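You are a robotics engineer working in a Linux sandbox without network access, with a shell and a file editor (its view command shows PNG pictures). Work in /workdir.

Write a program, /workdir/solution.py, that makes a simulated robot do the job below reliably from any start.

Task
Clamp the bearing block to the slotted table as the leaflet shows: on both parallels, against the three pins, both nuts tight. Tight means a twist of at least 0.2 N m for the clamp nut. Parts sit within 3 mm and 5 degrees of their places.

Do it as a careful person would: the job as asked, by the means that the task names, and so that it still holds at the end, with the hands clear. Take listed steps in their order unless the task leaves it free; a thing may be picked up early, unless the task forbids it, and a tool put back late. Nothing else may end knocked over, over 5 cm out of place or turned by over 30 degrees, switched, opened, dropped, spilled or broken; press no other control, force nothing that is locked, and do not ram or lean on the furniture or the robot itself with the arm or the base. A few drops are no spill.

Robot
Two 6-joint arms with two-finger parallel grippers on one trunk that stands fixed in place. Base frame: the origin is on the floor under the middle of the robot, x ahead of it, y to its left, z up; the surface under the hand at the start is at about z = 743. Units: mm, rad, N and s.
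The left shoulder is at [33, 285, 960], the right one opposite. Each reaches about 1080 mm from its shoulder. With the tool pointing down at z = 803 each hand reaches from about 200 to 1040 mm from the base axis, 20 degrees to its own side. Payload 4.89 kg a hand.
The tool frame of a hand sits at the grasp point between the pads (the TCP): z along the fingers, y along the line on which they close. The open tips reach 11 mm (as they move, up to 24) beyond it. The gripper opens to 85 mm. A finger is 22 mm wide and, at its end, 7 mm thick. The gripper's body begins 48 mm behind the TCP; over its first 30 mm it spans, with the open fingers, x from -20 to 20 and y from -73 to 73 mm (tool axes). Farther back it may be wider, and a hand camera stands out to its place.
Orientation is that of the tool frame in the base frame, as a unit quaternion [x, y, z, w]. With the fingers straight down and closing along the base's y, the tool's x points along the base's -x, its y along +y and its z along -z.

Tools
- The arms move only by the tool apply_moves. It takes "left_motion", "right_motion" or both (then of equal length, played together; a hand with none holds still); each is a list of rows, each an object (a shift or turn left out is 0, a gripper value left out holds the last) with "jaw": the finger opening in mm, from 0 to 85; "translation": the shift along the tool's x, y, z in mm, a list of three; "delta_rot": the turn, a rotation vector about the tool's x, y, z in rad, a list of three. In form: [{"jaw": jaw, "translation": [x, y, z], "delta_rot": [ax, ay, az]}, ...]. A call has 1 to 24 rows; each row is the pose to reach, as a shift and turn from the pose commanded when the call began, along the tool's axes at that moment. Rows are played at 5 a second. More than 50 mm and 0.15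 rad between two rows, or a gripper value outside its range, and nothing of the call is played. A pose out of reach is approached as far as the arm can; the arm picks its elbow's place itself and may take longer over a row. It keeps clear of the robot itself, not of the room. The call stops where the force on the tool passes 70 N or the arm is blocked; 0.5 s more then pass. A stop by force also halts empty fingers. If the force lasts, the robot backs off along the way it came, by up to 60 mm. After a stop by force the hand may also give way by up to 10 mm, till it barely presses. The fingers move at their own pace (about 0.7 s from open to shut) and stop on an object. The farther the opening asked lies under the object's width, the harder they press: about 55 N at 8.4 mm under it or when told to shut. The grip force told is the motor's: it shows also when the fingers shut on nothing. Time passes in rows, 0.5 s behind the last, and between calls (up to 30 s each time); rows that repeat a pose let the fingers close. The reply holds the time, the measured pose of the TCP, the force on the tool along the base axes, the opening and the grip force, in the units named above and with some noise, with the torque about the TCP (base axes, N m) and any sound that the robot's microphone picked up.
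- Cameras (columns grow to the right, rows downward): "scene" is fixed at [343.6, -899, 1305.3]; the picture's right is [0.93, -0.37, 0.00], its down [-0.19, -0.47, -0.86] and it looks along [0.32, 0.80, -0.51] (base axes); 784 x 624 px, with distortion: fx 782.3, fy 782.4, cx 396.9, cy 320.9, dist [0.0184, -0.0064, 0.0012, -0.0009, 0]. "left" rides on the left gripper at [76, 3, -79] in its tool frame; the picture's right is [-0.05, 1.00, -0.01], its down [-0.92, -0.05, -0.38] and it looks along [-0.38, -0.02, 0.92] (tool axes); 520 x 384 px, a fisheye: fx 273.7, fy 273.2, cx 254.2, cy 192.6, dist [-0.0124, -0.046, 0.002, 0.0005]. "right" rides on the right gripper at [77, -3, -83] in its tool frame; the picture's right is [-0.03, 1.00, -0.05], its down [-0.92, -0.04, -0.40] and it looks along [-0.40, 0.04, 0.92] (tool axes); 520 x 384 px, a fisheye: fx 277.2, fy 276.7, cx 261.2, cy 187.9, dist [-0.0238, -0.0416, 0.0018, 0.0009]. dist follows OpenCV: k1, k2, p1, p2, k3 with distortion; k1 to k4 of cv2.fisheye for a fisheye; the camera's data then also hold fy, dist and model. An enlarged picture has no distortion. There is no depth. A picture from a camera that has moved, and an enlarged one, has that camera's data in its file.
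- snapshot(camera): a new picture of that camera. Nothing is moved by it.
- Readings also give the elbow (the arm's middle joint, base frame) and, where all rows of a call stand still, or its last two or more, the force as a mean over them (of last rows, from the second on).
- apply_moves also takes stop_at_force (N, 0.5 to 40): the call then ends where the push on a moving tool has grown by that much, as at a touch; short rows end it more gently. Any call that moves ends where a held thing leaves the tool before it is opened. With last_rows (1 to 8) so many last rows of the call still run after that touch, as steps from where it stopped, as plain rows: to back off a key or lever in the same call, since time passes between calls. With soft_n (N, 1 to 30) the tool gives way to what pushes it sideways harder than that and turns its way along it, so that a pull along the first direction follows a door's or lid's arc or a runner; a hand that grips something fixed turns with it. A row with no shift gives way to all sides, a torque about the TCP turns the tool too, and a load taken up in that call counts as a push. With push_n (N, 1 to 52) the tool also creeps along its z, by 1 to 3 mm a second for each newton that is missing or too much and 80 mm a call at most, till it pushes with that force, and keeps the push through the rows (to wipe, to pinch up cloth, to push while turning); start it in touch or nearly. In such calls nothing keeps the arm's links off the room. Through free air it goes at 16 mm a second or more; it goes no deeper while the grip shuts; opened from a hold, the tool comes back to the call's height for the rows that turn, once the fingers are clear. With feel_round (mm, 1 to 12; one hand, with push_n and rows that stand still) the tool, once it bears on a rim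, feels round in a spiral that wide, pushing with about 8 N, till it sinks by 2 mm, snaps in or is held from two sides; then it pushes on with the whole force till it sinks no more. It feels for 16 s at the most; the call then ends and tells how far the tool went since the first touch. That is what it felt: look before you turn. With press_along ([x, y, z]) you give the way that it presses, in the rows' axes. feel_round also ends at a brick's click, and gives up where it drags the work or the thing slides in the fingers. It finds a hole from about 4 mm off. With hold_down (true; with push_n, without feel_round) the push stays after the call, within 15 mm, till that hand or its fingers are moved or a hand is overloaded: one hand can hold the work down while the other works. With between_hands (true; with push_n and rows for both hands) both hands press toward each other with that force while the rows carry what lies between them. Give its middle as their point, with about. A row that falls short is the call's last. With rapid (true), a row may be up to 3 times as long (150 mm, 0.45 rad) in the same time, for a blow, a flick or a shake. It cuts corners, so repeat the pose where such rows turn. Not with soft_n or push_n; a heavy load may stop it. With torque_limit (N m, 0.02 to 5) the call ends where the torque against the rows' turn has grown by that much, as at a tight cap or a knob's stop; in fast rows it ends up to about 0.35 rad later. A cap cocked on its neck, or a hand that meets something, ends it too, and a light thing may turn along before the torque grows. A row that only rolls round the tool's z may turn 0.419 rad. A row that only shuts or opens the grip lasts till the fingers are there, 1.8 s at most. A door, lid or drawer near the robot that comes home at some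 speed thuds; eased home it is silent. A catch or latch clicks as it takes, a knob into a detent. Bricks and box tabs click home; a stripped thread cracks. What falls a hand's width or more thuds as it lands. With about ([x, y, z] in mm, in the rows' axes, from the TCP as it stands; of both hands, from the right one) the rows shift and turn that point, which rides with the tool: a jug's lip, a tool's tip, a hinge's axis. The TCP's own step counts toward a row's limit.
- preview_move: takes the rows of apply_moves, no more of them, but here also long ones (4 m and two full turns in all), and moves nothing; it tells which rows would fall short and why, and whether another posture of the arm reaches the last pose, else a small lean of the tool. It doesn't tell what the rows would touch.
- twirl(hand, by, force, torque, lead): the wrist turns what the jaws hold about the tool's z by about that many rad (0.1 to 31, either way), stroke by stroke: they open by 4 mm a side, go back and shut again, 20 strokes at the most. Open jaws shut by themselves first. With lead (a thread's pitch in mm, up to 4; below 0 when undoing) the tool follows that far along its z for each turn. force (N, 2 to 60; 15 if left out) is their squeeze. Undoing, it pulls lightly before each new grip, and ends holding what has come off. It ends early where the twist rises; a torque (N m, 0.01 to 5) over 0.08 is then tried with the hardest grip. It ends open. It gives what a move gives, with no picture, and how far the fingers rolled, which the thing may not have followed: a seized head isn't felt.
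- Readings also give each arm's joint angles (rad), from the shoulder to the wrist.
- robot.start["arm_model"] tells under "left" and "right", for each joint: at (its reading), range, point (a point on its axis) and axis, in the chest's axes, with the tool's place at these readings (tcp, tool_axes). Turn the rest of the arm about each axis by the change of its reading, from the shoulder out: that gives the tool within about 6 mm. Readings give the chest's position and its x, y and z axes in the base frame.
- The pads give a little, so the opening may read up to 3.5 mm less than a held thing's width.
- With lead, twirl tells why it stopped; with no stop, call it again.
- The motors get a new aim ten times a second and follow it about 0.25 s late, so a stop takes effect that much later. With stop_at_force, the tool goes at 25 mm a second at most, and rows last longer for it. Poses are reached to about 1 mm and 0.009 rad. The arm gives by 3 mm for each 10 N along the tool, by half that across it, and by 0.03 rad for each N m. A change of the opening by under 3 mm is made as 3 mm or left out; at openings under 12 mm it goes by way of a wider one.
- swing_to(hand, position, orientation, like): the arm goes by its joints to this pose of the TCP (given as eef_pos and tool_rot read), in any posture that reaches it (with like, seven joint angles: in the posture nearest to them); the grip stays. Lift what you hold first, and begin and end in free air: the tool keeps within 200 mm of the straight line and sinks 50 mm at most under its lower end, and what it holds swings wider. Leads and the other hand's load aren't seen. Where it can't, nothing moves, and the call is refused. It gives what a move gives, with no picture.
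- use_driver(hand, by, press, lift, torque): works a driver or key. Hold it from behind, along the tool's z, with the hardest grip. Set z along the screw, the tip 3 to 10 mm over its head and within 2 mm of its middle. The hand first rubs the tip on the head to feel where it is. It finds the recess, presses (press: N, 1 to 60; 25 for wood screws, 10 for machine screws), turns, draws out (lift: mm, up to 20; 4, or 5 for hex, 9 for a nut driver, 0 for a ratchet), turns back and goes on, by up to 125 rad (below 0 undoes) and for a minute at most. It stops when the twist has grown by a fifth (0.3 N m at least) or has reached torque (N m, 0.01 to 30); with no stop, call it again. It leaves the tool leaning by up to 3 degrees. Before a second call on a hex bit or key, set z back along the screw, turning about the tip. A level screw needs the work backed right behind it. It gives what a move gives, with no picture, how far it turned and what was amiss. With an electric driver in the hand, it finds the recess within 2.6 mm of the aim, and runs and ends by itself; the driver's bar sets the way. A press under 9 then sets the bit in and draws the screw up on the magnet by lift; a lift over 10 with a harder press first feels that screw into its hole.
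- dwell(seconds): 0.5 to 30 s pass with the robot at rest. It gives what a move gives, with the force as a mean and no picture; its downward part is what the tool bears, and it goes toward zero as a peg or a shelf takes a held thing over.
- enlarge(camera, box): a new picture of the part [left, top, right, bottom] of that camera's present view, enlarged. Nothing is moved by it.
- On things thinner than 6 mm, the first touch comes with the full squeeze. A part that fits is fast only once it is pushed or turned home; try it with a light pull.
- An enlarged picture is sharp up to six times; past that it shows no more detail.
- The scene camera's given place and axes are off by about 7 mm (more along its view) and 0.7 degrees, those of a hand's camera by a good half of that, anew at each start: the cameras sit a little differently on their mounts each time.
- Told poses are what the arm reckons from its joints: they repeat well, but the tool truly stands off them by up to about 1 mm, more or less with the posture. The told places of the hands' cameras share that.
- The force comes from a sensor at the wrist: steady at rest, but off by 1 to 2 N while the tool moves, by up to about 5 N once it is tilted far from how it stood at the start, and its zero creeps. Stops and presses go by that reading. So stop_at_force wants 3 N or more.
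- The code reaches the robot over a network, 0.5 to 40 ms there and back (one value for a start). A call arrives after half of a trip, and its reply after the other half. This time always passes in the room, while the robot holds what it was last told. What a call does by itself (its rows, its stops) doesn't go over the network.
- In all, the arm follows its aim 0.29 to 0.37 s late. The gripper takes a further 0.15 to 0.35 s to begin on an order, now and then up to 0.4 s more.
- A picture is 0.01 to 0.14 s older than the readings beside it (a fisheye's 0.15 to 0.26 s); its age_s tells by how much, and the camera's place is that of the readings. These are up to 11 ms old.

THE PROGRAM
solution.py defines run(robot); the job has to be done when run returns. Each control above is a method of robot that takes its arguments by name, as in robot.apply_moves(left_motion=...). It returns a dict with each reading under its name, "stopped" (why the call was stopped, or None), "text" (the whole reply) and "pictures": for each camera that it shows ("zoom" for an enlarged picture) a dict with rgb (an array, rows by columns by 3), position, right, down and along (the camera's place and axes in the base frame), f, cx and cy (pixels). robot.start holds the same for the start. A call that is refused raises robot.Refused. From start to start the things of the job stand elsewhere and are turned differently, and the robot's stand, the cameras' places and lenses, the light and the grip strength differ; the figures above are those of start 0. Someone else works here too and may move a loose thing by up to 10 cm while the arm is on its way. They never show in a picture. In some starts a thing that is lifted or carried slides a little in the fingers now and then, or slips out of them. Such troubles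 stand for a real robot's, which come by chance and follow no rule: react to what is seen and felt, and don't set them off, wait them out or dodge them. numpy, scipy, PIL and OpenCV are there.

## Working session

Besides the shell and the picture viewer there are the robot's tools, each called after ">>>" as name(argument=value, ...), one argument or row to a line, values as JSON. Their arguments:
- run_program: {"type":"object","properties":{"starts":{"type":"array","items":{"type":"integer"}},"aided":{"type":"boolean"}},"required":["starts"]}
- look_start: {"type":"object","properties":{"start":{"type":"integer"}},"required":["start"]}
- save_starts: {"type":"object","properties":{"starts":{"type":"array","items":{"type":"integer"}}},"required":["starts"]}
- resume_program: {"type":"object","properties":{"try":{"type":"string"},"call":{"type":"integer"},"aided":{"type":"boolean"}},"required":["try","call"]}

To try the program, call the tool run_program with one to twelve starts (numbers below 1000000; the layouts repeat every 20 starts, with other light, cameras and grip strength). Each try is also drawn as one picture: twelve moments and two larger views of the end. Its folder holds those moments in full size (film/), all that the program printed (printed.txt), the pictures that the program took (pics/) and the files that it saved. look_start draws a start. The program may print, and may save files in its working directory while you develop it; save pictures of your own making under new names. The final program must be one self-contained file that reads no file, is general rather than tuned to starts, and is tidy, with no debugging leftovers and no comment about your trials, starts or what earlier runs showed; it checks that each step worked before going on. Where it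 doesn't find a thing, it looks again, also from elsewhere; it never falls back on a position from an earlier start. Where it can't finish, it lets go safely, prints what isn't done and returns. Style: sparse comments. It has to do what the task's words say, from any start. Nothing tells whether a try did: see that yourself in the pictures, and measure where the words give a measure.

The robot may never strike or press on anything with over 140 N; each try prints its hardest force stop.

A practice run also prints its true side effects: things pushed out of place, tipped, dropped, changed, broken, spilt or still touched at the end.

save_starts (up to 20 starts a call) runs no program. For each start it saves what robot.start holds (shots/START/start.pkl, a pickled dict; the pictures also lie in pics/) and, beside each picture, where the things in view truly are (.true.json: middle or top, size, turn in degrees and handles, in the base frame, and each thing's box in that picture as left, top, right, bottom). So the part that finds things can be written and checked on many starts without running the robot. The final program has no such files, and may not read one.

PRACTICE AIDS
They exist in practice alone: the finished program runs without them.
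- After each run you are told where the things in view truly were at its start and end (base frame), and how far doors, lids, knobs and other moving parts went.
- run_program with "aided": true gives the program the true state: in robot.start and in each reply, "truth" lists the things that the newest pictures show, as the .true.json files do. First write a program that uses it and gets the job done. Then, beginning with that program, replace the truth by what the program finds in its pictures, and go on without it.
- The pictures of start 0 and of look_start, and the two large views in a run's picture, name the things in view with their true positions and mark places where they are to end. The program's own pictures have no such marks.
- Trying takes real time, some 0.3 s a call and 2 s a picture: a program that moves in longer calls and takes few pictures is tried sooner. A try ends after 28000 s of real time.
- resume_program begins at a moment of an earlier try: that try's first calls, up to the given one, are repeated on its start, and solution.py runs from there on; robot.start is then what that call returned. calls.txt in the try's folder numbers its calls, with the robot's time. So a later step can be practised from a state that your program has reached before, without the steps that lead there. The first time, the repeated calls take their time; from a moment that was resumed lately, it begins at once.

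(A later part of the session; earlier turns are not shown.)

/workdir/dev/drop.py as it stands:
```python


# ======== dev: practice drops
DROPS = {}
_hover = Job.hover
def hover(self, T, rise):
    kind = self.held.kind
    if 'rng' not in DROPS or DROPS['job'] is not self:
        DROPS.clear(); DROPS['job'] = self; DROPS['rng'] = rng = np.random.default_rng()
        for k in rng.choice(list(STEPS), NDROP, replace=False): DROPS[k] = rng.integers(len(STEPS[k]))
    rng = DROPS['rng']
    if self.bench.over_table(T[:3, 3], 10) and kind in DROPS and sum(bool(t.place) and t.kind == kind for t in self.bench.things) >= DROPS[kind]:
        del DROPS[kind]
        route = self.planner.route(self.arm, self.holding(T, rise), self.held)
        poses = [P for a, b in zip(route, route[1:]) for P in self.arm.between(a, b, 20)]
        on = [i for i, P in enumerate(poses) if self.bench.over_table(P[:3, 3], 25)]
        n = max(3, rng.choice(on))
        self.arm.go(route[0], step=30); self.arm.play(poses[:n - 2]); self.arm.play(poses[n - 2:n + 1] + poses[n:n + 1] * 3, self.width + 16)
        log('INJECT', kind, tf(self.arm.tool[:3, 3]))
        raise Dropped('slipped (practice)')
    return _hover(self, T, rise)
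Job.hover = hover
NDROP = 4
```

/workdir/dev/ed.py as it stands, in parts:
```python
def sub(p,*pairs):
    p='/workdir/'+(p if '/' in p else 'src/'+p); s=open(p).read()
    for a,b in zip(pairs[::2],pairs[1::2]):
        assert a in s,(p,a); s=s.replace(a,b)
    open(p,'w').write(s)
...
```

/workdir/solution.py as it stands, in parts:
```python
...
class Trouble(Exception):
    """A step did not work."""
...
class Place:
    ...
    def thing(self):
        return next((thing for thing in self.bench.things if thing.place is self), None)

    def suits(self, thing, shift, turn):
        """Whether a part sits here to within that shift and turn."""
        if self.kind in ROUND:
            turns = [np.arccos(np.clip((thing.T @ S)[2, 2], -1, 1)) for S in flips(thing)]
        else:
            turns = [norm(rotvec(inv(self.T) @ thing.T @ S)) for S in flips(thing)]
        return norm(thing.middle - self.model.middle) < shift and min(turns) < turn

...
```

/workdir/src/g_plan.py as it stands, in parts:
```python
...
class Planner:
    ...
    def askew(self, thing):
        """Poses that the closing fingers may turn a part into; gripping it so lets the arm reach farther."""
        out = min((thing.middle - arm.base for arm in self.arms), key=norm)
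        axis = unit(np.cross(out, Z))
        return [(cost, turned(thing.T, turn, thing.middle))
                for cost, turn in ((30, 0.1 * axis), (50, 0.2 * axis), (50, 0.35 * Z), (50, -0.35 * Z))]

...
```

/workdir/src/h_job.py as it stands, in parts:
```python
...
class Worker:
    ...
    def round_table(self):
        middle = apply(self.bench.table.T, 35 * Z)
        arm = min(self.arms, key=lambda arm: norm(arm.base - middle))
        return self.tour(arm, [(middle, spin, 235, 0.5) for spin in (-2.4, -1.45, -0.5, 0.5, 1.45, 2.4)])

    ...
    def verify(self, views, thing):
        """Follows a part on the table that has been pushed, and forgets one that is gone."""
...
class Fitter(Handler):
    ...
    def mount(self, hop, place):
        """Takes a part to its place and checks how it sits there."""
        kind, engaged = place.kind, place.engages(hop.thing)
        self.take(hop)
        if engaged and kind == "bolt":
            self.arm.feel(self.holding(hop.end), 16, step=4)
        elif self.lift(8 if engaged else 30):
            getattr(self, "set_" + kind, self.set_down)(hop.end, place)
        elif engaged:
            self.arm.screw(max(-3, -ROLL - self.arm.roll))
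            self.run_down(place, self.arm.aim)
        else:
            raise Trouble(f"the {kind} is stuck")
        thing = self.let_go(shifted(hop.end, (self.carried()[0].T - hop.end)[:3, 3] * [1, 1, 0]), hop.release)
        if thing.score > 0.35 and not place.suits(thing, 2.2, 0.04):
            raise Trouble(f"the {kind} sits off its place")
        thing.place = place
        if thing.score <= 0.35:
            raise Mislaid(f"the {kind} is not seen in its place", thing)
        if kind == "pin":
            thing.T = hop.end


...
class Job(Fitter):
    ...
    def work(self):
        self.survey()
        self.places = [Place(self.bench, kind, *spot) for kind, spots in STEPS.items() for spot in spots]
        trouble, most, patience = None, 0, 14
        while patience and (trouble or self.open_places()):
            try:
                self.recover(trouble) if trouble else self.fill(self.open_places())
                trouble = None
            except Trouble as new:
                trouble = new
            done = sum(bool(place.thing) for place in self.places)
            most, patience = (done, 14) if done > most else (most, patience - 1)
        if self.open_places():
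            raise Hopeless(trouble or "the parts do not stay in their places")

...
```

```bash
cd /workdir && timeout 60 python3 - <<'E'
from dev.ed import *
sub('src/h_job.py','''        if thing.score > 0.35 and not place.suits(thing, 2.2, 0.04):
            raise Trouble(f"the {kind} sits off its place")
''','''        if thing.score > 0.35 and not place.suits(thing, 2.2, 0.04):
            # One view can take a shadow for an edge.
            self.verify(self.round_table(), thing)
            if not place.suits(thing, 2.2, 0.04):
                raise Trouble(f"the {kind} sits off its place")
''','''"the parts do not stay in their places"''','''"no part could be brought to its place"''')
E
cat dev/ed.py; sh mk.sh dev/drop.py; grep -n "One view" -A4 solution.py; cat dev/log.py
```

```text
def sub(p,*pairs):
    p='/workdir/'+(p if '/' in p else 'src/'+p); s=open(p).read()
    for a,b in zip(pairs[::2],pairs[1::2]):
        assert a in s,(p,a); s=s.replace(a,b)
    open(p,'w').write(s)
def cut(p,a,b,new):
    p='/workdir/'+(p if '/' in p else 'src/'+p); s=open(p).read(); i=s.index(a); j=s.index(b,i+1) if b else len(s)
    open(p,'w').write(s[:i]+new+s[j:])
1772:            # One view can take a shadow for an edge.
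1773-            self.verify(self.round_table(), thing)
1774-            if not place.suits(thing, 2.2, 0.04):
1775-                raise Trouble(f"the {kind} sits off its place")
1776-        thing.place = place


# ======== dev overlay
import pickle, time, sys, traceback
np.set_printoptions(suppress=True, linewidth=200, precision=1, floatmode='fixed')
LIMIT = 2400; LATE = []; LOG = []; EVENTS = []; NCALL = [0]; VIEWS = []; FITS = []; JOB = [None]; T0 = [0]
def log(*a):
    s = ' '.join(str(x) for x in a); LOG.append(s)
    with open('log.txt', 'a') as f: f.write(s + '\n')
def tf(p):
    j = JOB[0]
    return apply(inv(j.bench.table.T), p) if j and j.bench else np.array(p)
class Spy:
    def __init__(self, robot): self.r = robot; self.start = robot.start; self.Refused = robot.Refused
    def __getattr__(self, name):
        def call(**k):
            out = getattr(self.r, name)(**k); NCALL[0] += 1
            if time.time() - T0[0] > LIMIT and not LATE: LATE.append(1); raise Hopeless('practice time is up')
            if name in ('snapshot', 'enlarge'): return out
            hand = k.get('hand') or ('left' if 'left_motion' in k else 'right' if 'right_motion' in k else JOB[0].arm.name)
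            opts = {a: b for a, b in k.items() if not a.endswith('motion') and a != 'hand'}
            st = out['stopped'] or ''
            st0 = st
            if 'changed by as much' in st: st = 'TOUCH'
            if 'torque grew' in st: st = 'TWIST'
            if 'left the tool' in st: st = st[:17] + ' SLIPPED'
            f = sys._getframe(1); names = []
            while f and len(names) < 2:
                if f.f_code.co_name not in ('play', 'move', 'go', 'feel', 'travel', 'w'): names.append(f.f_code.co_name)
                f = f.f_back
            log('#%d' % NCALL[0], '<'.join(names), hand[0], name if name != 'apply_moves' else '', opts.pop('stop_at_force', ''), opts or '', tf(out[hand + '_eef_pos']), 'F', np.array(out[hand + '_force']), 'M%.2f' % out[hand + '_torque'][2], 'o', out[hand + '_opening'], st)
            extra = [l for l in out['text'].split('\n') if l and not l.startswith(('left_', 'right_', 'time', 'chest', 'left joints allow', 'right joints allow')) and 'changed by as much' not in l and l not in st0 and not l.startswith('played')]
            if extra: log('     TEXT', ' | '.join(extra)[:600])
            return out
        return call
_look = Arm.look
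def look(self):
    v = _look(self); v.n = len(VIEWS); VIEWS.append(dict(png=cv2.imencode('.png', v.rgb, [cv2.IMWRITE_PNG_COMPRESSION, 1])[1], told=v.told, focal=v.focal, centre=v.centre, model=v.model, dist=v.dist, opening=v.opening, arm=v.arm.name, call=NCALL[0])); return v
Arm.look = look
_fit = fit
def fit(views, things, sigma, spans, others=(), frame=None, **k):
    D, score = _fit(views, things, sigma, spans, others, frame, **k)
    f = sys._getframe(1)
    if f.f_code.co_name == 'fitted': f = f.f_back
    while f.f_code.co_name.startswith('<'): f = f.f_back
    name = f.f_code.co_name
    g = f.f_back
    while g.f_code.co_name.startswith('<'): g = g.f_back
    quiet = g.f_code.co_name == 'verify' or name == 'in_hand' and sigma[2] > 0
    if name not in ('identify', 'pins_in', 'sharpened', 'settled') and views and not quiet:
        fr = frame if frame is not None and name != 'sight' else shifted(pose(turn=rotvec(JOB[0].bench.table.T)), frame[:3, 3] if frame is not None else things[0].middle)
        E = inv(fr) @ D @ fr
        log('   fit%d' % len(FITS), name, things[0].kind, 'd', E[:3, 3], 'r', np.degrees(rotvec(E)), 'score %.2f' % score, 'at', tf(apply(D, things[0].middle)) if name == 'locate' else '')
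        v = views[-1]; pts = []
        for t in things:
            m = Match(v, t.shape, D @ t.T, 1, [o for o in others if o is not t])
            pts.append(np.c_[v.project(apply(D @ t.T, m.points)), m.strength * (abs(m.offsets) < 1.2)])
        FITS.append((v.n, name + ' ' + things[0].kind + ' %.2f' % score, np.vstack(pts), [(t.kind, t.T) for t in things], D))
    return D, score
def tell(t): return '%s %s up%.2f %.2f' % (t.kind, tf(t.middle).round().astype(int), t.T[2, 2], t.score)
def event(name, views, extra):
    j = JOB[0]; EVENTS.append((name, [v.n for v in views], [(t.kind, t.T, j.places.index(t.place) if t.place else None) for t in j.bench.things], extra))
_hull = Hull.__init__
def hull(self, bench, views, middle, reach, earlier=(), shown=()):
    event('hull', views, (middle, reach, [v.n for v in earlier], [i for i, t in enumerate(bench.others()) if t in shown]))
    self.t0 = time.process_time(); _hull(self, bench, views, middle, reach, earlier, shown)
Hull.__init__ = hull
_find = Hull.find
def find(self, kind):
    t = _find(self, kind); log('HULL e%d' % (len(EVENTS) - 1), kind, '%.0fs' % (time.process_time() - self.t0), tell(t) if t else None); return t
Hull.find = find
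_verify = Job.verify
def verify(self, views, thing):
    if not EVENTS or EVENTS[-1][0] != 'verify' or EVENTS[-1][1][0] != views[0].n: event('verify', views, None); log('INSPECT e%d' % (len(EVENTS) - 1))
    p = thing.place; T = thing.T; _verify(self, views, thing)
    log('   VERIFY', thing.kind, (tf(thing.middle) - tf(p.model.middle))[:2] if p else tf(thing.middle), '%.1f' % np.degrees(wrap(heading(thing.T[:3, 0]) - heading(self.bench.table.T[:3, 0]), np.pi) * (thing.kind not in ROUND)), 'v%d%%' % (100 * np.mean([Match(view, thing.shape, thing.T, 1, self.screens(thing)).share for view in views])), 's%.2f' % (thing.score * (thing.T is not T)),
        'GONE' if thing not in self.bench.things else 'OFF' if p and not thing.place else '')
Job.verify = verify
_hop = Planner.hop
def hop_(self, thing, ends, *a):
    t0 = time.process_time(); h = _hop(self, thing, ends, *a); t0 = time.process_time() - t0
    if t0 > 5: log('SLOWHOP', thing.kind, len(ends), '%.0fs' % t0, bool(h))
    return h
Planner.hop = hop_
_mw = Job.make_way
def make_way(self, things, places):
    event('way', [], (self.bench.clutter, np.packbits(self.bench.bare))); log('MAKEWAY e%d' % (len(EVENTS) - 1)); return _mw(self, things, places)
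Job.make_way = make_way
_detect = Bench.detect
def detect(self, *a, **k):
    JOB[0].bench = self; before = list(self.things); event('detect', a[0], a[1:]); t0 = time.process_time(); _detect(self, *a, **k)
    if not before: log('TABLE', 'scale %.3f' % self.scale, self.table.T[:3, 3], 'yaw %.1f' % np.degrees(heading(self.table.T[:3, 0])))
    log('DETECT e%d' % (len(EVENTS) - 1), '%.0fs' % (time.process_time() - t0), '; '.join(tell(t) for t in self.things if t not in before), 'missing', self.missing())
Bench.detect = detect
_take = Job.take
def take(self, hop):
    log('TAKE', hop.thing.kind, hop.arm.name, 'cost %.0f' % hop.cost, tf(hop.thing.middle), '->', tf(hop.end[:3, 3]), 'lean %.0f/%.0f' % (lean(hop.thing.T @ hop.pick), lean(hop.end @ hop.grip)), 'open %.0f/%.0f' % (hop.opening, hop.release), 't=%.0f' % (time.time() - T0[0]))
    return _take(self, hop)
Job.take = take
_ch = Job.check_hold
def check_hold(self, view):
    old = self.held; slid = _ch(self, view)
    if slid: log('   HOLD', self.held.kind, (self.held.middle - old.middle), np.degrees(rotvec(self.held.T @ inv(old.T))), 's%.2f' % self.held.score)
    return slid
Job.check_hold = check_hold
_rec = Job.recover
def recover(self, trouble):
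    if trouble: log('TROUBLE', trouble)
    return _rec(self, trouble)
Job.recover = recover
_mount = Job.mount
def mount(self, hop, p):
    _mount(self, hop, p)
    log('PLACED', p.kind, (tf(p.thing.middle) - tf(p.model.middle))[:2], '' if p.kind in ROUND else '%.1f' % np.degrees(wrap(heading(p.thing.T[:3, 0]) - heading(p.T[:3, 0]), np.pi)), 's%.2f' % p.thing.score)
Job.mount = mount
_init = Job.__init__
def init(self, robot):
    _init(self, robot); JOB[0] = self
Job.__init__ = init
_run = run
def run(robot):
    T0[0] = time.time(); NCALL[0] = 0; JOB[0] = None
    for l in (LATE, LOG, VIEWS, FITS, EVENTS): l.clear()
    try:
        _run(Spy(robot))
    except BaseException:
        log(traceback.format_exc()); print(traceback.format_exc()[-700:])
    j = JOB[0]
    pickle.dump(dict(views=VIEWS, fits=FITS, events=EVENTS,
                     arms={a.name: (a.fix, a.bias, a.mount) for a in j.arms}, start={k: v for k, v in robot.start.items()},
                     bench=j.bench and (j.bench.table.T, j.bench.scale, j.bench.leaflet.T, [(t.kind, t.T) for t in j.bench.things])), open('dev.pkl', 'wb'))
    print('calls', NCALL[0], 'pics', len(VIEWS), 'real %.0f' % (time.time() - T0[0]))
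```

>>> run_program(
  starts=[53,54,55,56,57,58],
)

```text
start 53: the program ran to its end; ended at 1680 s after 830 calls; force stops 0; side effects: none; picture: runs/015_start53/film.png
truly, at the start (base frame, mm): bearing block middle [726.0, -320.0, 749.0], turned -40.0 degrees; stop pin middle [926.0, 51.0, 760.0], turned -76.0 degrees; stop pin middle [829.0, 148.0, 760.0], turned 33.0 degrees; stop pin middle [685.0, 58.0, 760.0], turned 117.0 degrees; tee bolt middle [507.0, 38.0, 773.0], turned -144.0 degrees; ground parallel middle [683.0, -379.0, 746.0], turned -55.0 degrees; stepped packer middle [734.0, -69.0, 761.0], turned -16.0 degrees; slotted strap middle [555.0, 236.0, 745.0], turned -6.0 degrees; tee bolt middle [530.0, -285.0, 773.0], turned -123.0 degrees; ground parallel middle [417.0, -116.0, 746.0], turned -83.0 degrees; stepped packer middle [482.0, -211.0, 761.0], turned 146.0 degrees; slotted strap middle [477.0, 153.0, 745.0], turned 148.0 degrees; clamp nut middle [656.0, 276.0, 746.0], turned 82.0 degrees; clamp nut middle [474.0, -409.0, 746.0], turned 64.0 degrees; dowel block middle [708.0, 159.0, 750.0], turned -133.0 degrees; die spring middle [542.0, -587.0, 763.0], turned -40.0 degrees
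truly, at the end (base frame, mm): bearing block middle [629.0, -116.0, 790.0], turned -98.0 degrees; stop pin middle [655.0, -147.0, 773.0], turned -53.0 degrees; stop pin middle [662.0, -93.0, 773.0], turned 15.0 degrees; stop pin middle [653.0, -69.0, 772.0], turned 118.0 degrees; tee bolt middle [635.0, -56.0, 786.0], turned -97.0 degrees; ground parallel middle [644.0, -119.0, 773.0], turned 83.0 degrees; stepped packer middle [641.0, -14.0, 788.0], turned 83.0 degrees; slotted strap middle [619.0, -187.0, 806.0], turned -97.0 degrees; tee bolt middle [620.0, -179.0, 786.0], turned -100.0 degrees; ground parallel middle [612.0, -115.0, 773.0], turned 83.0 degrees; stepped packer middle [616.0, -219.0, 788.0], turned -97.0 degrees; slotted strap middle [636.0, -48.0, 806.0], turned 83.0 degrees; clamp nut middle [635.0, -56.0, 818.0], turned 62.0 degrees; clamp nut middle [620.0, -179.0, 818.0], turned 131.0 degrees; die spring middle [542.0, -587.0, 763.0], turned -40.0 degrees
calls 830 pics 266 real 1454

start 54: the program ran to its end; ended at 2346 s after 1130 calls; force stops 0; side effects: ds low nut was pushed out of place; picture: runs/015_start54/film.png
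truly, at the start (base frame, mm): bearing block middle [768.0, -316.0, 747.0], turned -124.0 degrees; stop pin middle [995.0, 179.0, 758.0], turned -19.0 degrees; stop pin middle [846.0, 164.0, 765.0], turned 167.0 degrees; stop pin middle [754.0, 134.0, 758.0], turned 149.0 degrees; tee bolt middle [782.0, 174.0, 771.0], turned -122.0 degrees; ground parallel middle [640.0, 187.0, 745.0], turned -68.0 degrees; stepped packer middle [778.0, 314.0, 759.0], turned -46.0 degrees; slotted strap middle [577.0, 1.0, 744.0], turned -2.0 degrees; tee bolt middle [649.0, -270.0, 771.0], turned -99.0 degrees; ground parallel middle [586.0, -167.0, 745.0], turned 29.0 degrees; stepped packer middle [658.0, -486.0, 759.0], turned -28.0 degrees; slotted strap middle [841.0, -460.0, 744.0], turned -101.0 degrees; clamp nut middle [707.0, 197.0, 745.0], turned 61.0 degrees; clamp nut middle [703.0, -440.0, 745.0], turned -28.0 degrees; dowel block middle [846.0, 164.0, 748.0], turned -70.0 degrees
truly, at the end (base frame, mm): bearing block middle [743.0, -46.0, 787.0], turned -99.0 degrees; stop pin middle [768.0, -76.0, 770.0], turned -20.0 degrees; stop pin middle [777.0, -24.0, 770.0], turned 126.0 degrees; stop pin middle [768.0, 0.0, 770.0], turned 88.0 degrees; tee bolt middle [752.0, 15.0, 784.0], turned -99.0 degrees; ground parallel middle [729.0, -43.0, 771.0], turned -99.0 degrees; stepped packer middle [759.0, 52.0, 785.0], turned 81.0 degrees; slotted strap middle [753.0, 22.0, 802.0], turned 81.0 degrees; tee bolt middle [734.0, -105.0, 783.0], turned -102.0 degrees; stepped packer middle [728.0, -144.0, 785.0], turned -99.0 degrees; slotted strap middle [732.0, -113.0, 802.0], turned -99.0 degrees; clamp nut middle [734.0, -105.0, 815.0], turned 138.0 degrees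; clamp nut middle [752.0, 15.0, 815.0], turned -122.0 degrees; die spring middle [608.0, -527.0, 763.0], turned -63.0 degrees
Not finished: no part could be brought to its place. Not in place: nut.
calls 1130 pics 394 real 2003

start 55: the program ran to its end; ended at 1415 s after 703 calls; force stops 0; side effects: none; picture: runs/015_start55/film.png
truly, at the start (base frame, mm): bearing block middle [865.0, -173.0, 757.0], turned -89.0 degrees; stop pin middle [746.0, 284.0, 767.0], turned -155.0 degrees; stop pin middle [810.0, 313.0, 767.0], turned 138.0 degrees; stop pin middle [904.0, 152.0, 767.0], turned -180.0 degrees; tee bolt middle [886.0, 197.0, 780.0], turned -84.0 degrees; ground parallel middle [697.0, 272.0, 754.0], turned 59.0 degrees; stepped packer middle [587.0, 318.0, 768.0], turned -158.0 degrees; slotted strap middle [568.0, 111.0, 753.0], turned 110.0 degrees; tee bolt middle [620.0, -208.0, 780.0], turned -111.0 degrees; ground parallel middle [568.0, -113.0, 754.0], turned -152.0 degrees; stepped packer middle [708.0, -437.0, 768.0], turned -12.0 degrees; slotted strap middle [642.0, -93.0, 753.0], turned 104.0 degrees; clamp nut middle [704.0, 335.0, 754.0], turned -46.0 degrees; clamp nut middle [719.0, -243.0, 754.0], turned 0.0 degrees; dowel block middle [842.0, 256.0, 758.0], turned -130.0 degrees
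truly, at the end (base frame, mm): bearing block middle [766.0, 28.0, 797.0], turned -91.0 degrees; stop pin middle [795.0, 54.0, 780.0], turned 135.0 degrees; stop pin middle [795.0, 1.0, 780.0], turned 180.0 degrees; ground parallel middle [749.0, 28.0, 781.0], turned -90.0 degrees; stepped packer middle [765.0, 128.0, 795.0], turned 90.0 degrees; slotted strap middle [765.0, 97.0, 812.0], turned 90.0 degrees; tee bolt middle [765.0, -34.0, 793.0], turned -90.0 degrees; ground parallel middle [780.0, 28.0, 781.0], turned -90.0 degrees; stepped packer middle [765.0, -72.0, 795.0], turned -90.0 degrees; slotted strap middle [765.0, -40.0, 812.0], turned -90.0 degrees; clamp nut middle [765.0, 89.0, 825.0], turned 98.0 degrees; clamp nut middle [765.0, -34.0, 825.0], turned 46.0 degrees
calls 703 pics 221 real 1220

start 56: the program ran to its end; ended at 290 s after 152 calls; force stops 0; side effects: none; picture: runs/015_start56/film.png
truly, at the start (base frame, mm): bearing block middle [740.0, -285.0, 743.0], turned -100.0 degrees; stop pin middle [653.0, 328.0, 754.0], turned -126.0 degrees; stop pin middle [661.0, 370.0, 754.0], turned 85.0 degrees; stop pin middle [651.0, 247.0, 754.0], turned 117.0 degrees; tee bolt middle [556.0, 233.0, 767.0], turned -78.0 degrees; ground parallel middle [539.0, -204.0, 741.0], turned -105.0 degrees; stepped packer middle [615.0, 386.0, 755.0], turned -11.0 degrees; slotted strap middle [818.0, 196.0, 740.0], turned 0.0 degrees; tee bolt middle [829.0, -164.0, 767.0], turned -52.0 degrees; ground parallel middle [500.0, 121.0, 741.0], turned 94.0 degrees; stepped packer middle [525.0, -61.0, 755.0], turned -71.0 degrees; slotted strap middle [457.0, 230.0, 740.0], turned 81.0 degrees; clamp nut middle [634.0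, 460.0, 741.0], turned 51.0 degrees; clamp nut middle [657.0, -245.0, 741.0], turned -162.0 degrees; dowel block middle [792.0, 324.0, 744.0], turned -61.0 degrees; die spring middle [794.0, -432.0, 761.0], turned -74.0 degrees
truly, at the end (base frame, mm): bearing block middle [740.0, -285.0, 743.0], turned -100.0 degrees; stop pin middle [669.0, 334.0, 740.0], turned 167.0 degrees; stop pin middle [708.0, 118.0, 766.0], turned 86.0 degrees; stop pin middle [694.0, 139.0, 766.0], turned 117.0 degrees; tee bolt middle [556.0, 233.0, 767.0], turned -78.0 degrees; ground parallel middle [539.0, -204.0, 741.0], turned -105.0 degrees; stepped packer middle [615.0, 386.0, 755.0], turned -11.0 degrees; slotted strap middle [818.0, 196.0, 740.0], turned 0.0 degrees; tee bolt middle [829.0, -164.0, 767.0], turned -52.0 degrees; ground parallel middle [500.0, 121.0, 741.0], turned 94.0 degrees; stepped packer middle [525.0, -61.0, 755.0], turned -71.0 degrees; slotted strap middle [457.0, 230.0, 740.0], turned 81.0 degrees; clamp nut middle [634.0, 460.0, 741.0], turned 51.0 degrees; clamp nut middle [657.0, -245.0, 741.0], turned -162.0 degrees
              ~~~~~~~~~~~~~~~~~~~^^^^^^^
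  File "solution.py", line 1318, in detour
    found = upright and self.hop(thing, upright, 300, askew)
                        ~~~~~~~~^^^^^^^^^^^^^^^^^^^^^^^^^^^^
  File "solution.py", line 1977, in hop_
    t0 = time.process_time(); h = _hop(self, thing, ends, *a); t0 = time.process_time() - t0
                                  ~~~~^^^^^^^^^^^^^^^^^^^^^^^
  File "solution.py", line 1256, in hop
    starts = [(cost, [T @ S]) for cost, T in [(0, thing.T)] + askew * self.askew(thing) for S in same]
                                                              ~~~~~~^~~~~~~~~~~~~~~~~~~
TypeError: can't multiply sequence by non-int of type 'numpy.bool'

calls 152 pics 59 real 236

start 57: the program ran to its end; ended at 1268 s after 548 calls; force stops 0; side effects: none; picture: runs/015_start57/film.png
truly, at the start (base frame, mm): bearing block middle [984.0, -220.0, 751.0], turned 107.0 degrees; stop pin middle [957.0, 241.0, 762.0], turned -67.0 degrees; stop pin middle [793.0, 254.0, 762.0], turned 175.0 degrees; stop pin middle [929.0, 107.0, 762.0], turned 45.0 degrees; tee bolt middle [843.0, 267.0, 775.0], turned -91.0 degrees; ground parallel middle [684.0, 73.0, 748.0], turned -59.0 degrees; stepped packer middle [657.0, 163.0, 763.0], turned -36.0 degrees; slotted strap middle [637.0, 366.0, 747.0], turned 56.0 degrees; tee bolt middle [900.0, -171.0, 775.0], turned -66.0 degrees; ground parallel middle [589.0, -23.0, 748.0], turned -111.0 degrees; stepped packer middle [647.0, -202.0, 763.0], turned 145.0 degrees; slotted strap middle [905.0, 16.0, 747.0], turned -39.0 degrees; clamp nut middle [748.0, 244.0, 748.0], turned 5.0 degrees; clamp nut middle [721.0, -383.0, 748.0], turned -124.0 degrees; dowel block middle [889.0, 298.0, 752.0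], turned -91.0 degrees
truly, at the end (base frame, mm): bearing block middle [623.0, 22.0, 751.0], turned -88.0 degrees; stop pin middle [823.0, 6.0, 775.0], turned -67.0 degrees; stop pin middle [811.0, 86.0, 775.0], turned 154.0 degrees; stop pin middle [824.0, 62.0, 775.0], turned 5.0 degrees; tee bolt middle [793.0, 99.0, 788.0], turned -92.0 degrees; ground parallel middle [808.0, 34.0, 776.0], turned -91.0 degrees; stepped packer middle [657.0, 163.0, 763.0], turned -36.0 degrees; slotted strap middle [637.0, 366.0, 747.0], turned 56.0 degrees; tee bolt middle [792.0, -31.0, 788.0], turned -91.0 degrees; ground parallel middle [793.0, 37.0, 773.0], turned 89.0 degrees; stepped packer middle [647.0, -202.0, 763.0], turned 145.0 degrees; slotted strap middle [621.0, -107.0, 747.0], turned -46.0 degrees; clamp nut middle [748.0, 244.0, 748.0], turned 5.0 degrees; clamp nut middle [721.0, -383.0, 748.0], turned -124.0 degrees
Not finished: no part could be brought to its place. Not in place: parallel, block, packer, packer, strap, strap, nut, nut.
calls 548 pics 210 real 1251

start 58: the program ran to its end; ended at 234 s after 112 calls; force stops 0; side effects: none; picture: runs/015_start58/film.png
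truly, at the start (base frame, mm): bearing block middle [754.0, -540.0, 746.0], turned -116.0 degrees; stop pin middle [1027.0, 83.0, 758.0], turned 130.0 degrees; stop pin middle [947.0, -36.0, 758.0], turned 69.0 degrees; stop pin middle [818.0, 39.0, 758.0], turned -115.0 degrees; tee bolt middle [696.0, 52.0, 772.0], turned -78.0 degrees; ground parallel middle [611.0, -36.0, 743.0], turned -168.0 degrees; stepped packer middle [685.0, 104.0, 759.0], turned 115.0 degrees; slotted strap middle [586.0, 20.0, 742.0], turned -137.0 degrees; tee bolt middle [774.0, -420.0, 772.0], turned -88.0 degrees; ground parallel middle [617.0, -133.0, 743.0], turned 16.0 degrees; stepped packer middle [599.0, -323.0, 759.0], turned 46.0 degrees; slotted strap middle [599.0, -470.0, 742.0], turned -14.0 degrees; clamp nut middle [816.0, 240.0, 743.0], turned 139.0 degrees; clamp nut middle [638.0, -615.0, 743.0], turned -6.0 degrees; dowel block middle [864.0, 82.0, 747.0], turned -59.0 degrees
truly, at the end (base frame, mm): bearing block middle [754.0, -540.0, 746.0], turned -116.0 degrees; stop pin middle [1027.0, 83.0, 758.0], turned 130.0 degrees; stop pin middle [771.0, -209.0, 771.0], turned 10.0 degrees; stop pin middle [776.0, -125.0, 771.0], turned -154.0 degrees; tee bolt middle [696.0, 52.0, 772.0], turned -78.0 degrees; ground parallel middle [611.0, -36.0, 743.0], turned -168.0 degrees; stepped packer middle [685.0, 104.0, 759.0], turned 115.0 degrees; slotted strap middle [586.0, 20.0, 742.0], turned -137.0 degrees; tee bolt middle [774.0, -420.0, 772.0], turned -88.0 degrees; ground parallel middle [617.0, -133.0, 743.0], turned 16.0 degrees; stepped packer middle [599.0, -323.0, 759.0], turned 46.0 degrees; slotted strap middle [599.0, -470.0, 742.0], turned -14.0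 degrees; clamp nut middle [816.0, 240.0, 743.0], turned 139.0 degrees; clamp nut middle [638.0, -615.0, 743.0], turned -6.0 degrees
              ~~~~~~~~~~~~~~~~~~~^^^^^^^
  File "solution.py", line 1318, in detour
    found = upright and self.hop(thing, upright, 300, askew)
                        ~~~~~~~~^^^^^^^^^^^^^^^^^^^^^^^^^^^^
  File "solution.py", line 1977, in hop_
    t0 = time.process_time(); h = _hop(self, thing, ends, *a); t0 = time.process_time() - t0
                                  ~~~~^^^^^^^^^^^^^^^^^^^^^^^
  File "solution.py", line 1256, in hop
    starts = [(cost, [T @ S]) for cost, T in [(0, thing.T)] + askew * self.askew(thing) for S in same]
                                                              ~~~~~~^~~~~~~~~~~~~~~~~~~
TypeError: can't multiply sequence by non-int of type 'numpy.bool'

calls 112 pics 44 real 202
```

```bash
cd /workdir && timeout 60 python3 - <<'E'
from dev.ed import *
sub('src/g_plan.py','''        starts = [(cost, [T @ S]) for cost, T in [(0, thing.T)] + askew * self.askew(thing) for S in same]
''','''        starts = [(0, thing.T)] + (self.askew(thing) if askew else [])
        starts = [(cost, [T @ S]) for cost, T in starts for S in same]
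''')
E
timeout 60 python3 dev/rep.py 015 70
```

```text
015_start53 seen 14 max nut1.6/0.0° str1.8/-0.2° low bol0.50 twist 0.50 0.49
   101:pin the left tool went since the first touch: [0.6, 0.9, -0.1]
   150:bolt heard: thud
   151:INJECT bolt [-144.6 0.0 168.7]
   DETECT e2 3s dowel block [-286 46 11] up1.00 0.95; packer [-60 100 22] up1.00 0.82; bolt [-182 -46 6] up-0.07 0.73 missing []
   175:aside bolt left cost 165 [-181.7 -45.7 6.3] -> [-258.0 -82.0 0.0] lean 42/53
   240:INJECT parallel [-0.2 -16.1 126.9]
   DETECT e6 4s packer [-61 100 22] up1.00 0.80; packer [112 -134 22] up1.00 0.79 missing ['parallel']
   265:HULL e8 parallel 3s parallel [6 -43 33] up-0.00 0.79
   287:aside parallel right cost 155 [5.7 -43.2 33.3] -> [-221.2 -69.2 39.1] lean 38/52
   305:aside parallel left cost 135 [-226.2 -73.7 39.1] -> [-144.0 -162.0 13.7] lean 38/52
   SLIP parallel #325 [-196.9 -120.0 139.1]
   316:parallel heard: thud
   DETECT e11 2s strap [-342 -116 6] up1.00 0.89; strap [-249 -183 6] up1.00 0.88; parallel [-161 -94 6] up0.00 0.82 missing []
   329:aside parallel left cost 163 [-161.0 -93.9 5.9] -> [-257.2 -72.0 39.1] lean 45/45
   347:aside parallel left cost 133 [-263.9 -71.8 39.1] -> [-202.0 -100.0 0.0] lean 52/38
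   410:block heard: thud
   411:INJECT block [-0.1 88.3 124.1]
   DETECT e15 2s packer [-60 100 22] up1.00 0.76 missing ['block']
   438:HULL e17 block 4s block [-4 132 24] up0.00 0.70
   440:aside block right cost 129 [-4.3 132.1 24.5] -> [-219.1 -69.1 44.0] lean 37/52
   459:aside block left cost 139 [-226.5 -74.5 44.0] -> [-142.0 -164.0 19.6] lean 38/52
   482:the block is no longer where it was
   DETECT e20 1s block [-78 -160 10] up1.00 0.78; strap [-249 -183 6] up1.00 0.92 missing []
   561:INJECT packer [-80.9 55.5 136.3]
   DETECT e22 2s packer [-117 132 19] up0.00 0.79 missing []
   590:aside packer left cost 113 [-116.6 132.3 18.6] -> [-224.0 -76.0 0.0] lean 52/38
   SLIP packer #588 [-131.8 137.8 57.0]
   DETECT e25 3s dowel block [-286 46 11] up1.00 0.92; packer [-118 121 19] up0.00 0.82 missing []
   613:aside packer left cost 112 [-117.9 120.7 18.6] -> [-224.0 -76.0 0.0] lean 45/45
015_start54 seen 13 max bol1.9/0.0° low bol0.42 twist 0.51 0.35
   SLIP pin #105 [-207.8 65.2 142.9]
   DETECT e1 2s d.. 4 32] up1.00 0.70; pin [-261 214 20] up1.00 0.88 missing []
   202:INJECT parallel [-0.8 -92.7 124.1]
   DETECT e4 1s strap [-20 -171 6] up1.00 0.87; parallel [41 -121 6] up0.00 0.86 missing []
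   248:aside parallel right cost 123 [40.9 -121.4 5.7] -> [-133.3 -155.3 37.9] lean 37/52
   267:aside parallel left cost 116 [-140.0 -157.8 37.9] -> [138.0 -160.0 13.3] lean 53/37
   331:INJECT block [0.1 0.1 121.9]
   DETECT e9 1s strap [-20 -171 6] up1.00 0.85 missing ['block']
   358:HULL e11 block 4s block [16 129 24] up-0.00 0.77
   360:aside block right cost 119 [15.5 129.1 23.7] -> [166.7 -164.7 42.6] lean 45/45
   378:aside block right cost 116 [160.6 -157.7 42.6] -> [-156.0 -158.0 19.0] lean 38/52
   468:INJECT packer [102.0 -0.4 133.5]
   DETECT e15 1s missing ['packer']
   496:HULL e17 packer 1s None
   497:HULL e18 packer 6s None
   498:HULL e19 packer 6s None
   DETECT e20 8s ..] up1.00 0.74; nut [396 22 7] up1.00 0.79 missing ['packer']
   DETECT e21 1s strap [-20 -171 6] up1.00 0.89 missing ['packer']
   525:HULL e22 packer 6s None
   DETECT e23 4s nut [396 22 7] up1.00 0.78; nut [567 -120 7] up1.00 0.56 missing ['packer']
   535:HULL e24 packer 4s packer [362 -56 18] up0.01 0.86
   537:aside packer right cost 96 [361.7 -55.9 18.5] -> [64.0 -162.0 0.0] lean 52/38
   SLIP packer #556 [339.1 -61.7 126.0]
   DETECT e26 2s nut [396 22 7] up1.00 0.81 missing ['packer']
   558:HULL e27 packer 3s packer [365 -54 15] up-1.00 0.51
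   560:aside packer right cost 105 [364.8 -54.0 15.4] -> [64.0 -182.8 18.0] lean 52/38
   SLIP packer #596 [214.9 -9.2 129.2]
   DETECT e29 2s packer [155 -107 21] up1.00 0.77 missing []
   SLIP strap #649 [64.2 -96.4 124.6]
   645:strap heard: thud
   DETECT e31 1s strap [56 -131 6] up1.00 0.88 missing []
   745:INJECT nut [-145.8 -0.3 125.3]
   DETECT e34 2s dowel block [-224 69 10] up1.00 0.94; nut [-231 -2 7] up1.00 0.62 missing []
   796:the nut did not catch the thread
   837:HOLD nut [-0.1 0.0 1.2] [-0.0 -0.0 -0.0] s0.66
   900:HOLD nut [-0.1 -0.0 2.9] [-0.0 0.0 -0.0] s0.92
   960:VERIFY nut [0.0 1.0] 0.0 v68% s0.00 GONE
   991:the nut did not catch the thread
   1000:the nut did not stay where it was put
   DETECT e38 2s missing ['nut']
   1030:HULL e40 nut 2s nut [-11 -134 7] up0.99 0.66
   1035:the nut is no longer where it was
   DETECT e41 2s missing ['nut']
   1065:HULL e43 nut 0s None
   1066:HULL e44 nut 3s nut [-11 -134 7] up0.99 0.67
   1072:the nut is no longer where it was
   DETECT e45 2s missing ['nut']
   1102:HULL e47 nut 0s None
   1103:HULL e48 nut 3s nut [-11 -134 7] up0.99 0.66
   1109:the nut is no longer where it was
   DETECT e49 2s missing ['nut']
   1139:HULL e51 nut 0s None
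   1140:HULL e52 nut 3s nut [-11 -134 7] up0.99 0.65
   1145:the nut is no longer where it was
   DETECT e53 2s missing ['nut']
   1176:HULL e55 nut 0s None
   1177:HULL e56 nut 3s nut [-11 -134 7] up0.99 0.66
   1182:the nut is no longer where it was
   DETECT e57 2s missing ['nut']
   1212:HULL e59 nut 0s None
   1213:HULL e60 nut 3s nut [-11 -134 7] up0.99 0.66
015_start55 seen 14 max  low bol0.48 bol0.41 twist 0.37 0.25
   63:INJECT pin [-67.8 15.1 144.3]
   DETECT e1 1s dowel block [-229 76 11] up1.00 0.97; bolt [-170 121 33] up1.00 0.74; pin [-125 139 20] up1.00 0.88 missing ['pin']
   81:HULL e2 pin 3s pin [-105 8 46] up1.00 0.83
   180:INJECT bolt [-167.4 30.2 165.7]
   DETECT e4 2s d..118 6] up-0.07 0.78; nut [-307 -63 7] up1.00 0.87 missing []
   204:aside bolt right cost 210 [-73.0 117.8 6.1] -> [16.0 -154.0 0.0] lean 49/45
   287:INJECT parallel [-0.7 -39.0 125.3]
   DETECT e8 2s strap [-83 -198 6] up1.00 0.89; strap [121 -122 6] up1.00 0.82; parallel [-9 -117 6] up0.00 0.85 missing []
   313:aside parallel left cost 137 [-8.7 -117.1 5.7] -> [42.7 -175.3 38.2] lean 37/53
   332:aside parallel right cost 126 [38.2 -179.8 38.2] -> [220.0 -166.0 13.4] lean 53/38
   514:INJECT strap [108.1 -75.1 125.5]
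   DETECT e15 1s strap [193 -196 6] up1.00 0.85; nut [271 -45 7] up1.00 0.80 missing []
015_start56 seen 1 max  low  twist
   81:pin heard: thud
   82:INJECT pin [-162.8 13.1 143.7]
   DETECT e1 3s d..106 33] up1.00 0.63; pin [-283 16 20] up1.00 0.81 missing []
   151:TypeError: can't multiply sequence by non-int of type 'numpy.bool'
015_start57 seen 7 max par3.6/-0.0° low  twist
   150:bolt heard: thud
   151:INJECT bolt [157.0 0.4 171.6]
   DETECT e2 3s strap [17 113 6] up1.00 0.89; packer [237 -143 22] up1.00 0.86 missing ['bolt']
   177:HULL e4 bolt 3s bolt [152 -31 19] up0.36 0.64
   179:aside bolt left cost 136 [152.1 -30.5 19.4] -> [144.0 -158.0 0.0] lean 51/23
   SLIP bolt #210 [130.2 -150.7 108.5]
   191:bolt heard: thud
   DETECT e6 3s p..03 7] up1.00 0.86; bolt [175 -107 6] up-0.07 0.80 missing []
   204:aside bolt left cost 180 [174.6 -107.2 6.5] -> [126.0 -158.0 0.0] lean 31/53
   SLIP parallel #283 [58.7 -202.9 131.5]
   268:parallel heard: thud
   DETECT e9 1s parallel [-38 -108 7] up1.00 0.93; parallel [57 -205 7] up1.00 0.80 missing []
   331:aside block right cost 102 [252.2 194.6 10.1] -> [-12.0 -164.0 0.0] lean 11/0
   362:INJECT block [-0.9 -8.7 128.8]
   DETECT e12 3s block [14 -169 10] up1.00 0.93; strap [17 113 6] up1.00 0.86; packer [-128 -136 22] up1.00 0.81 missing []
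   383:VERIFY parallel [-0.1 0.4] -0.2 v98% s0.00 GONE
   388:HULL e14 parallel 5s parallel [-4 1 32] up0.62 0.73
   390:SLOWHOP parallel 32 30s False
   391:aside strap left cost 56 [16.6 113.0 6.1] -> [142.0 -170.0 0.0] lean 7/8
   410:SLOWHOP parallel 32 30s False
   411:no way to grip the parallel was found
   DETECT e17 1s block [14 -169 10] up1.00 0.94 missing []
   436:SLOWHOP parallel 32 31s False
   437:no way to grip the parallel was found
   DETECT e20 1s block [14 -169 10] up1.00 0.95 missing []
   463:SLOWHOP parallel 32 29s False
   464:no way to grip the parallel was found
   DETECT e23 1s block [14 -169 10] up1.00 0.95 missing []
   490:SLOWHOP parallel 32 28s False
   491:no way to grip the parallel was found
   DETECT e26 1s block [14 -169 10] up1.00 0.95 missing []
   517:SLOWHOP parallel 32 29s False
   518:no way to grip the parallel was found
   DETECT e29 1s block [14 -169 10] up1.00 0.94 missing []
015_start58 seen 0 max  low  twist
   82:pin the right tool went since the first touch: [-0.2, 0.7, 0.0]
   117:TypeError: can't multiply sequence by non-int of type 'numpy.bool'
```

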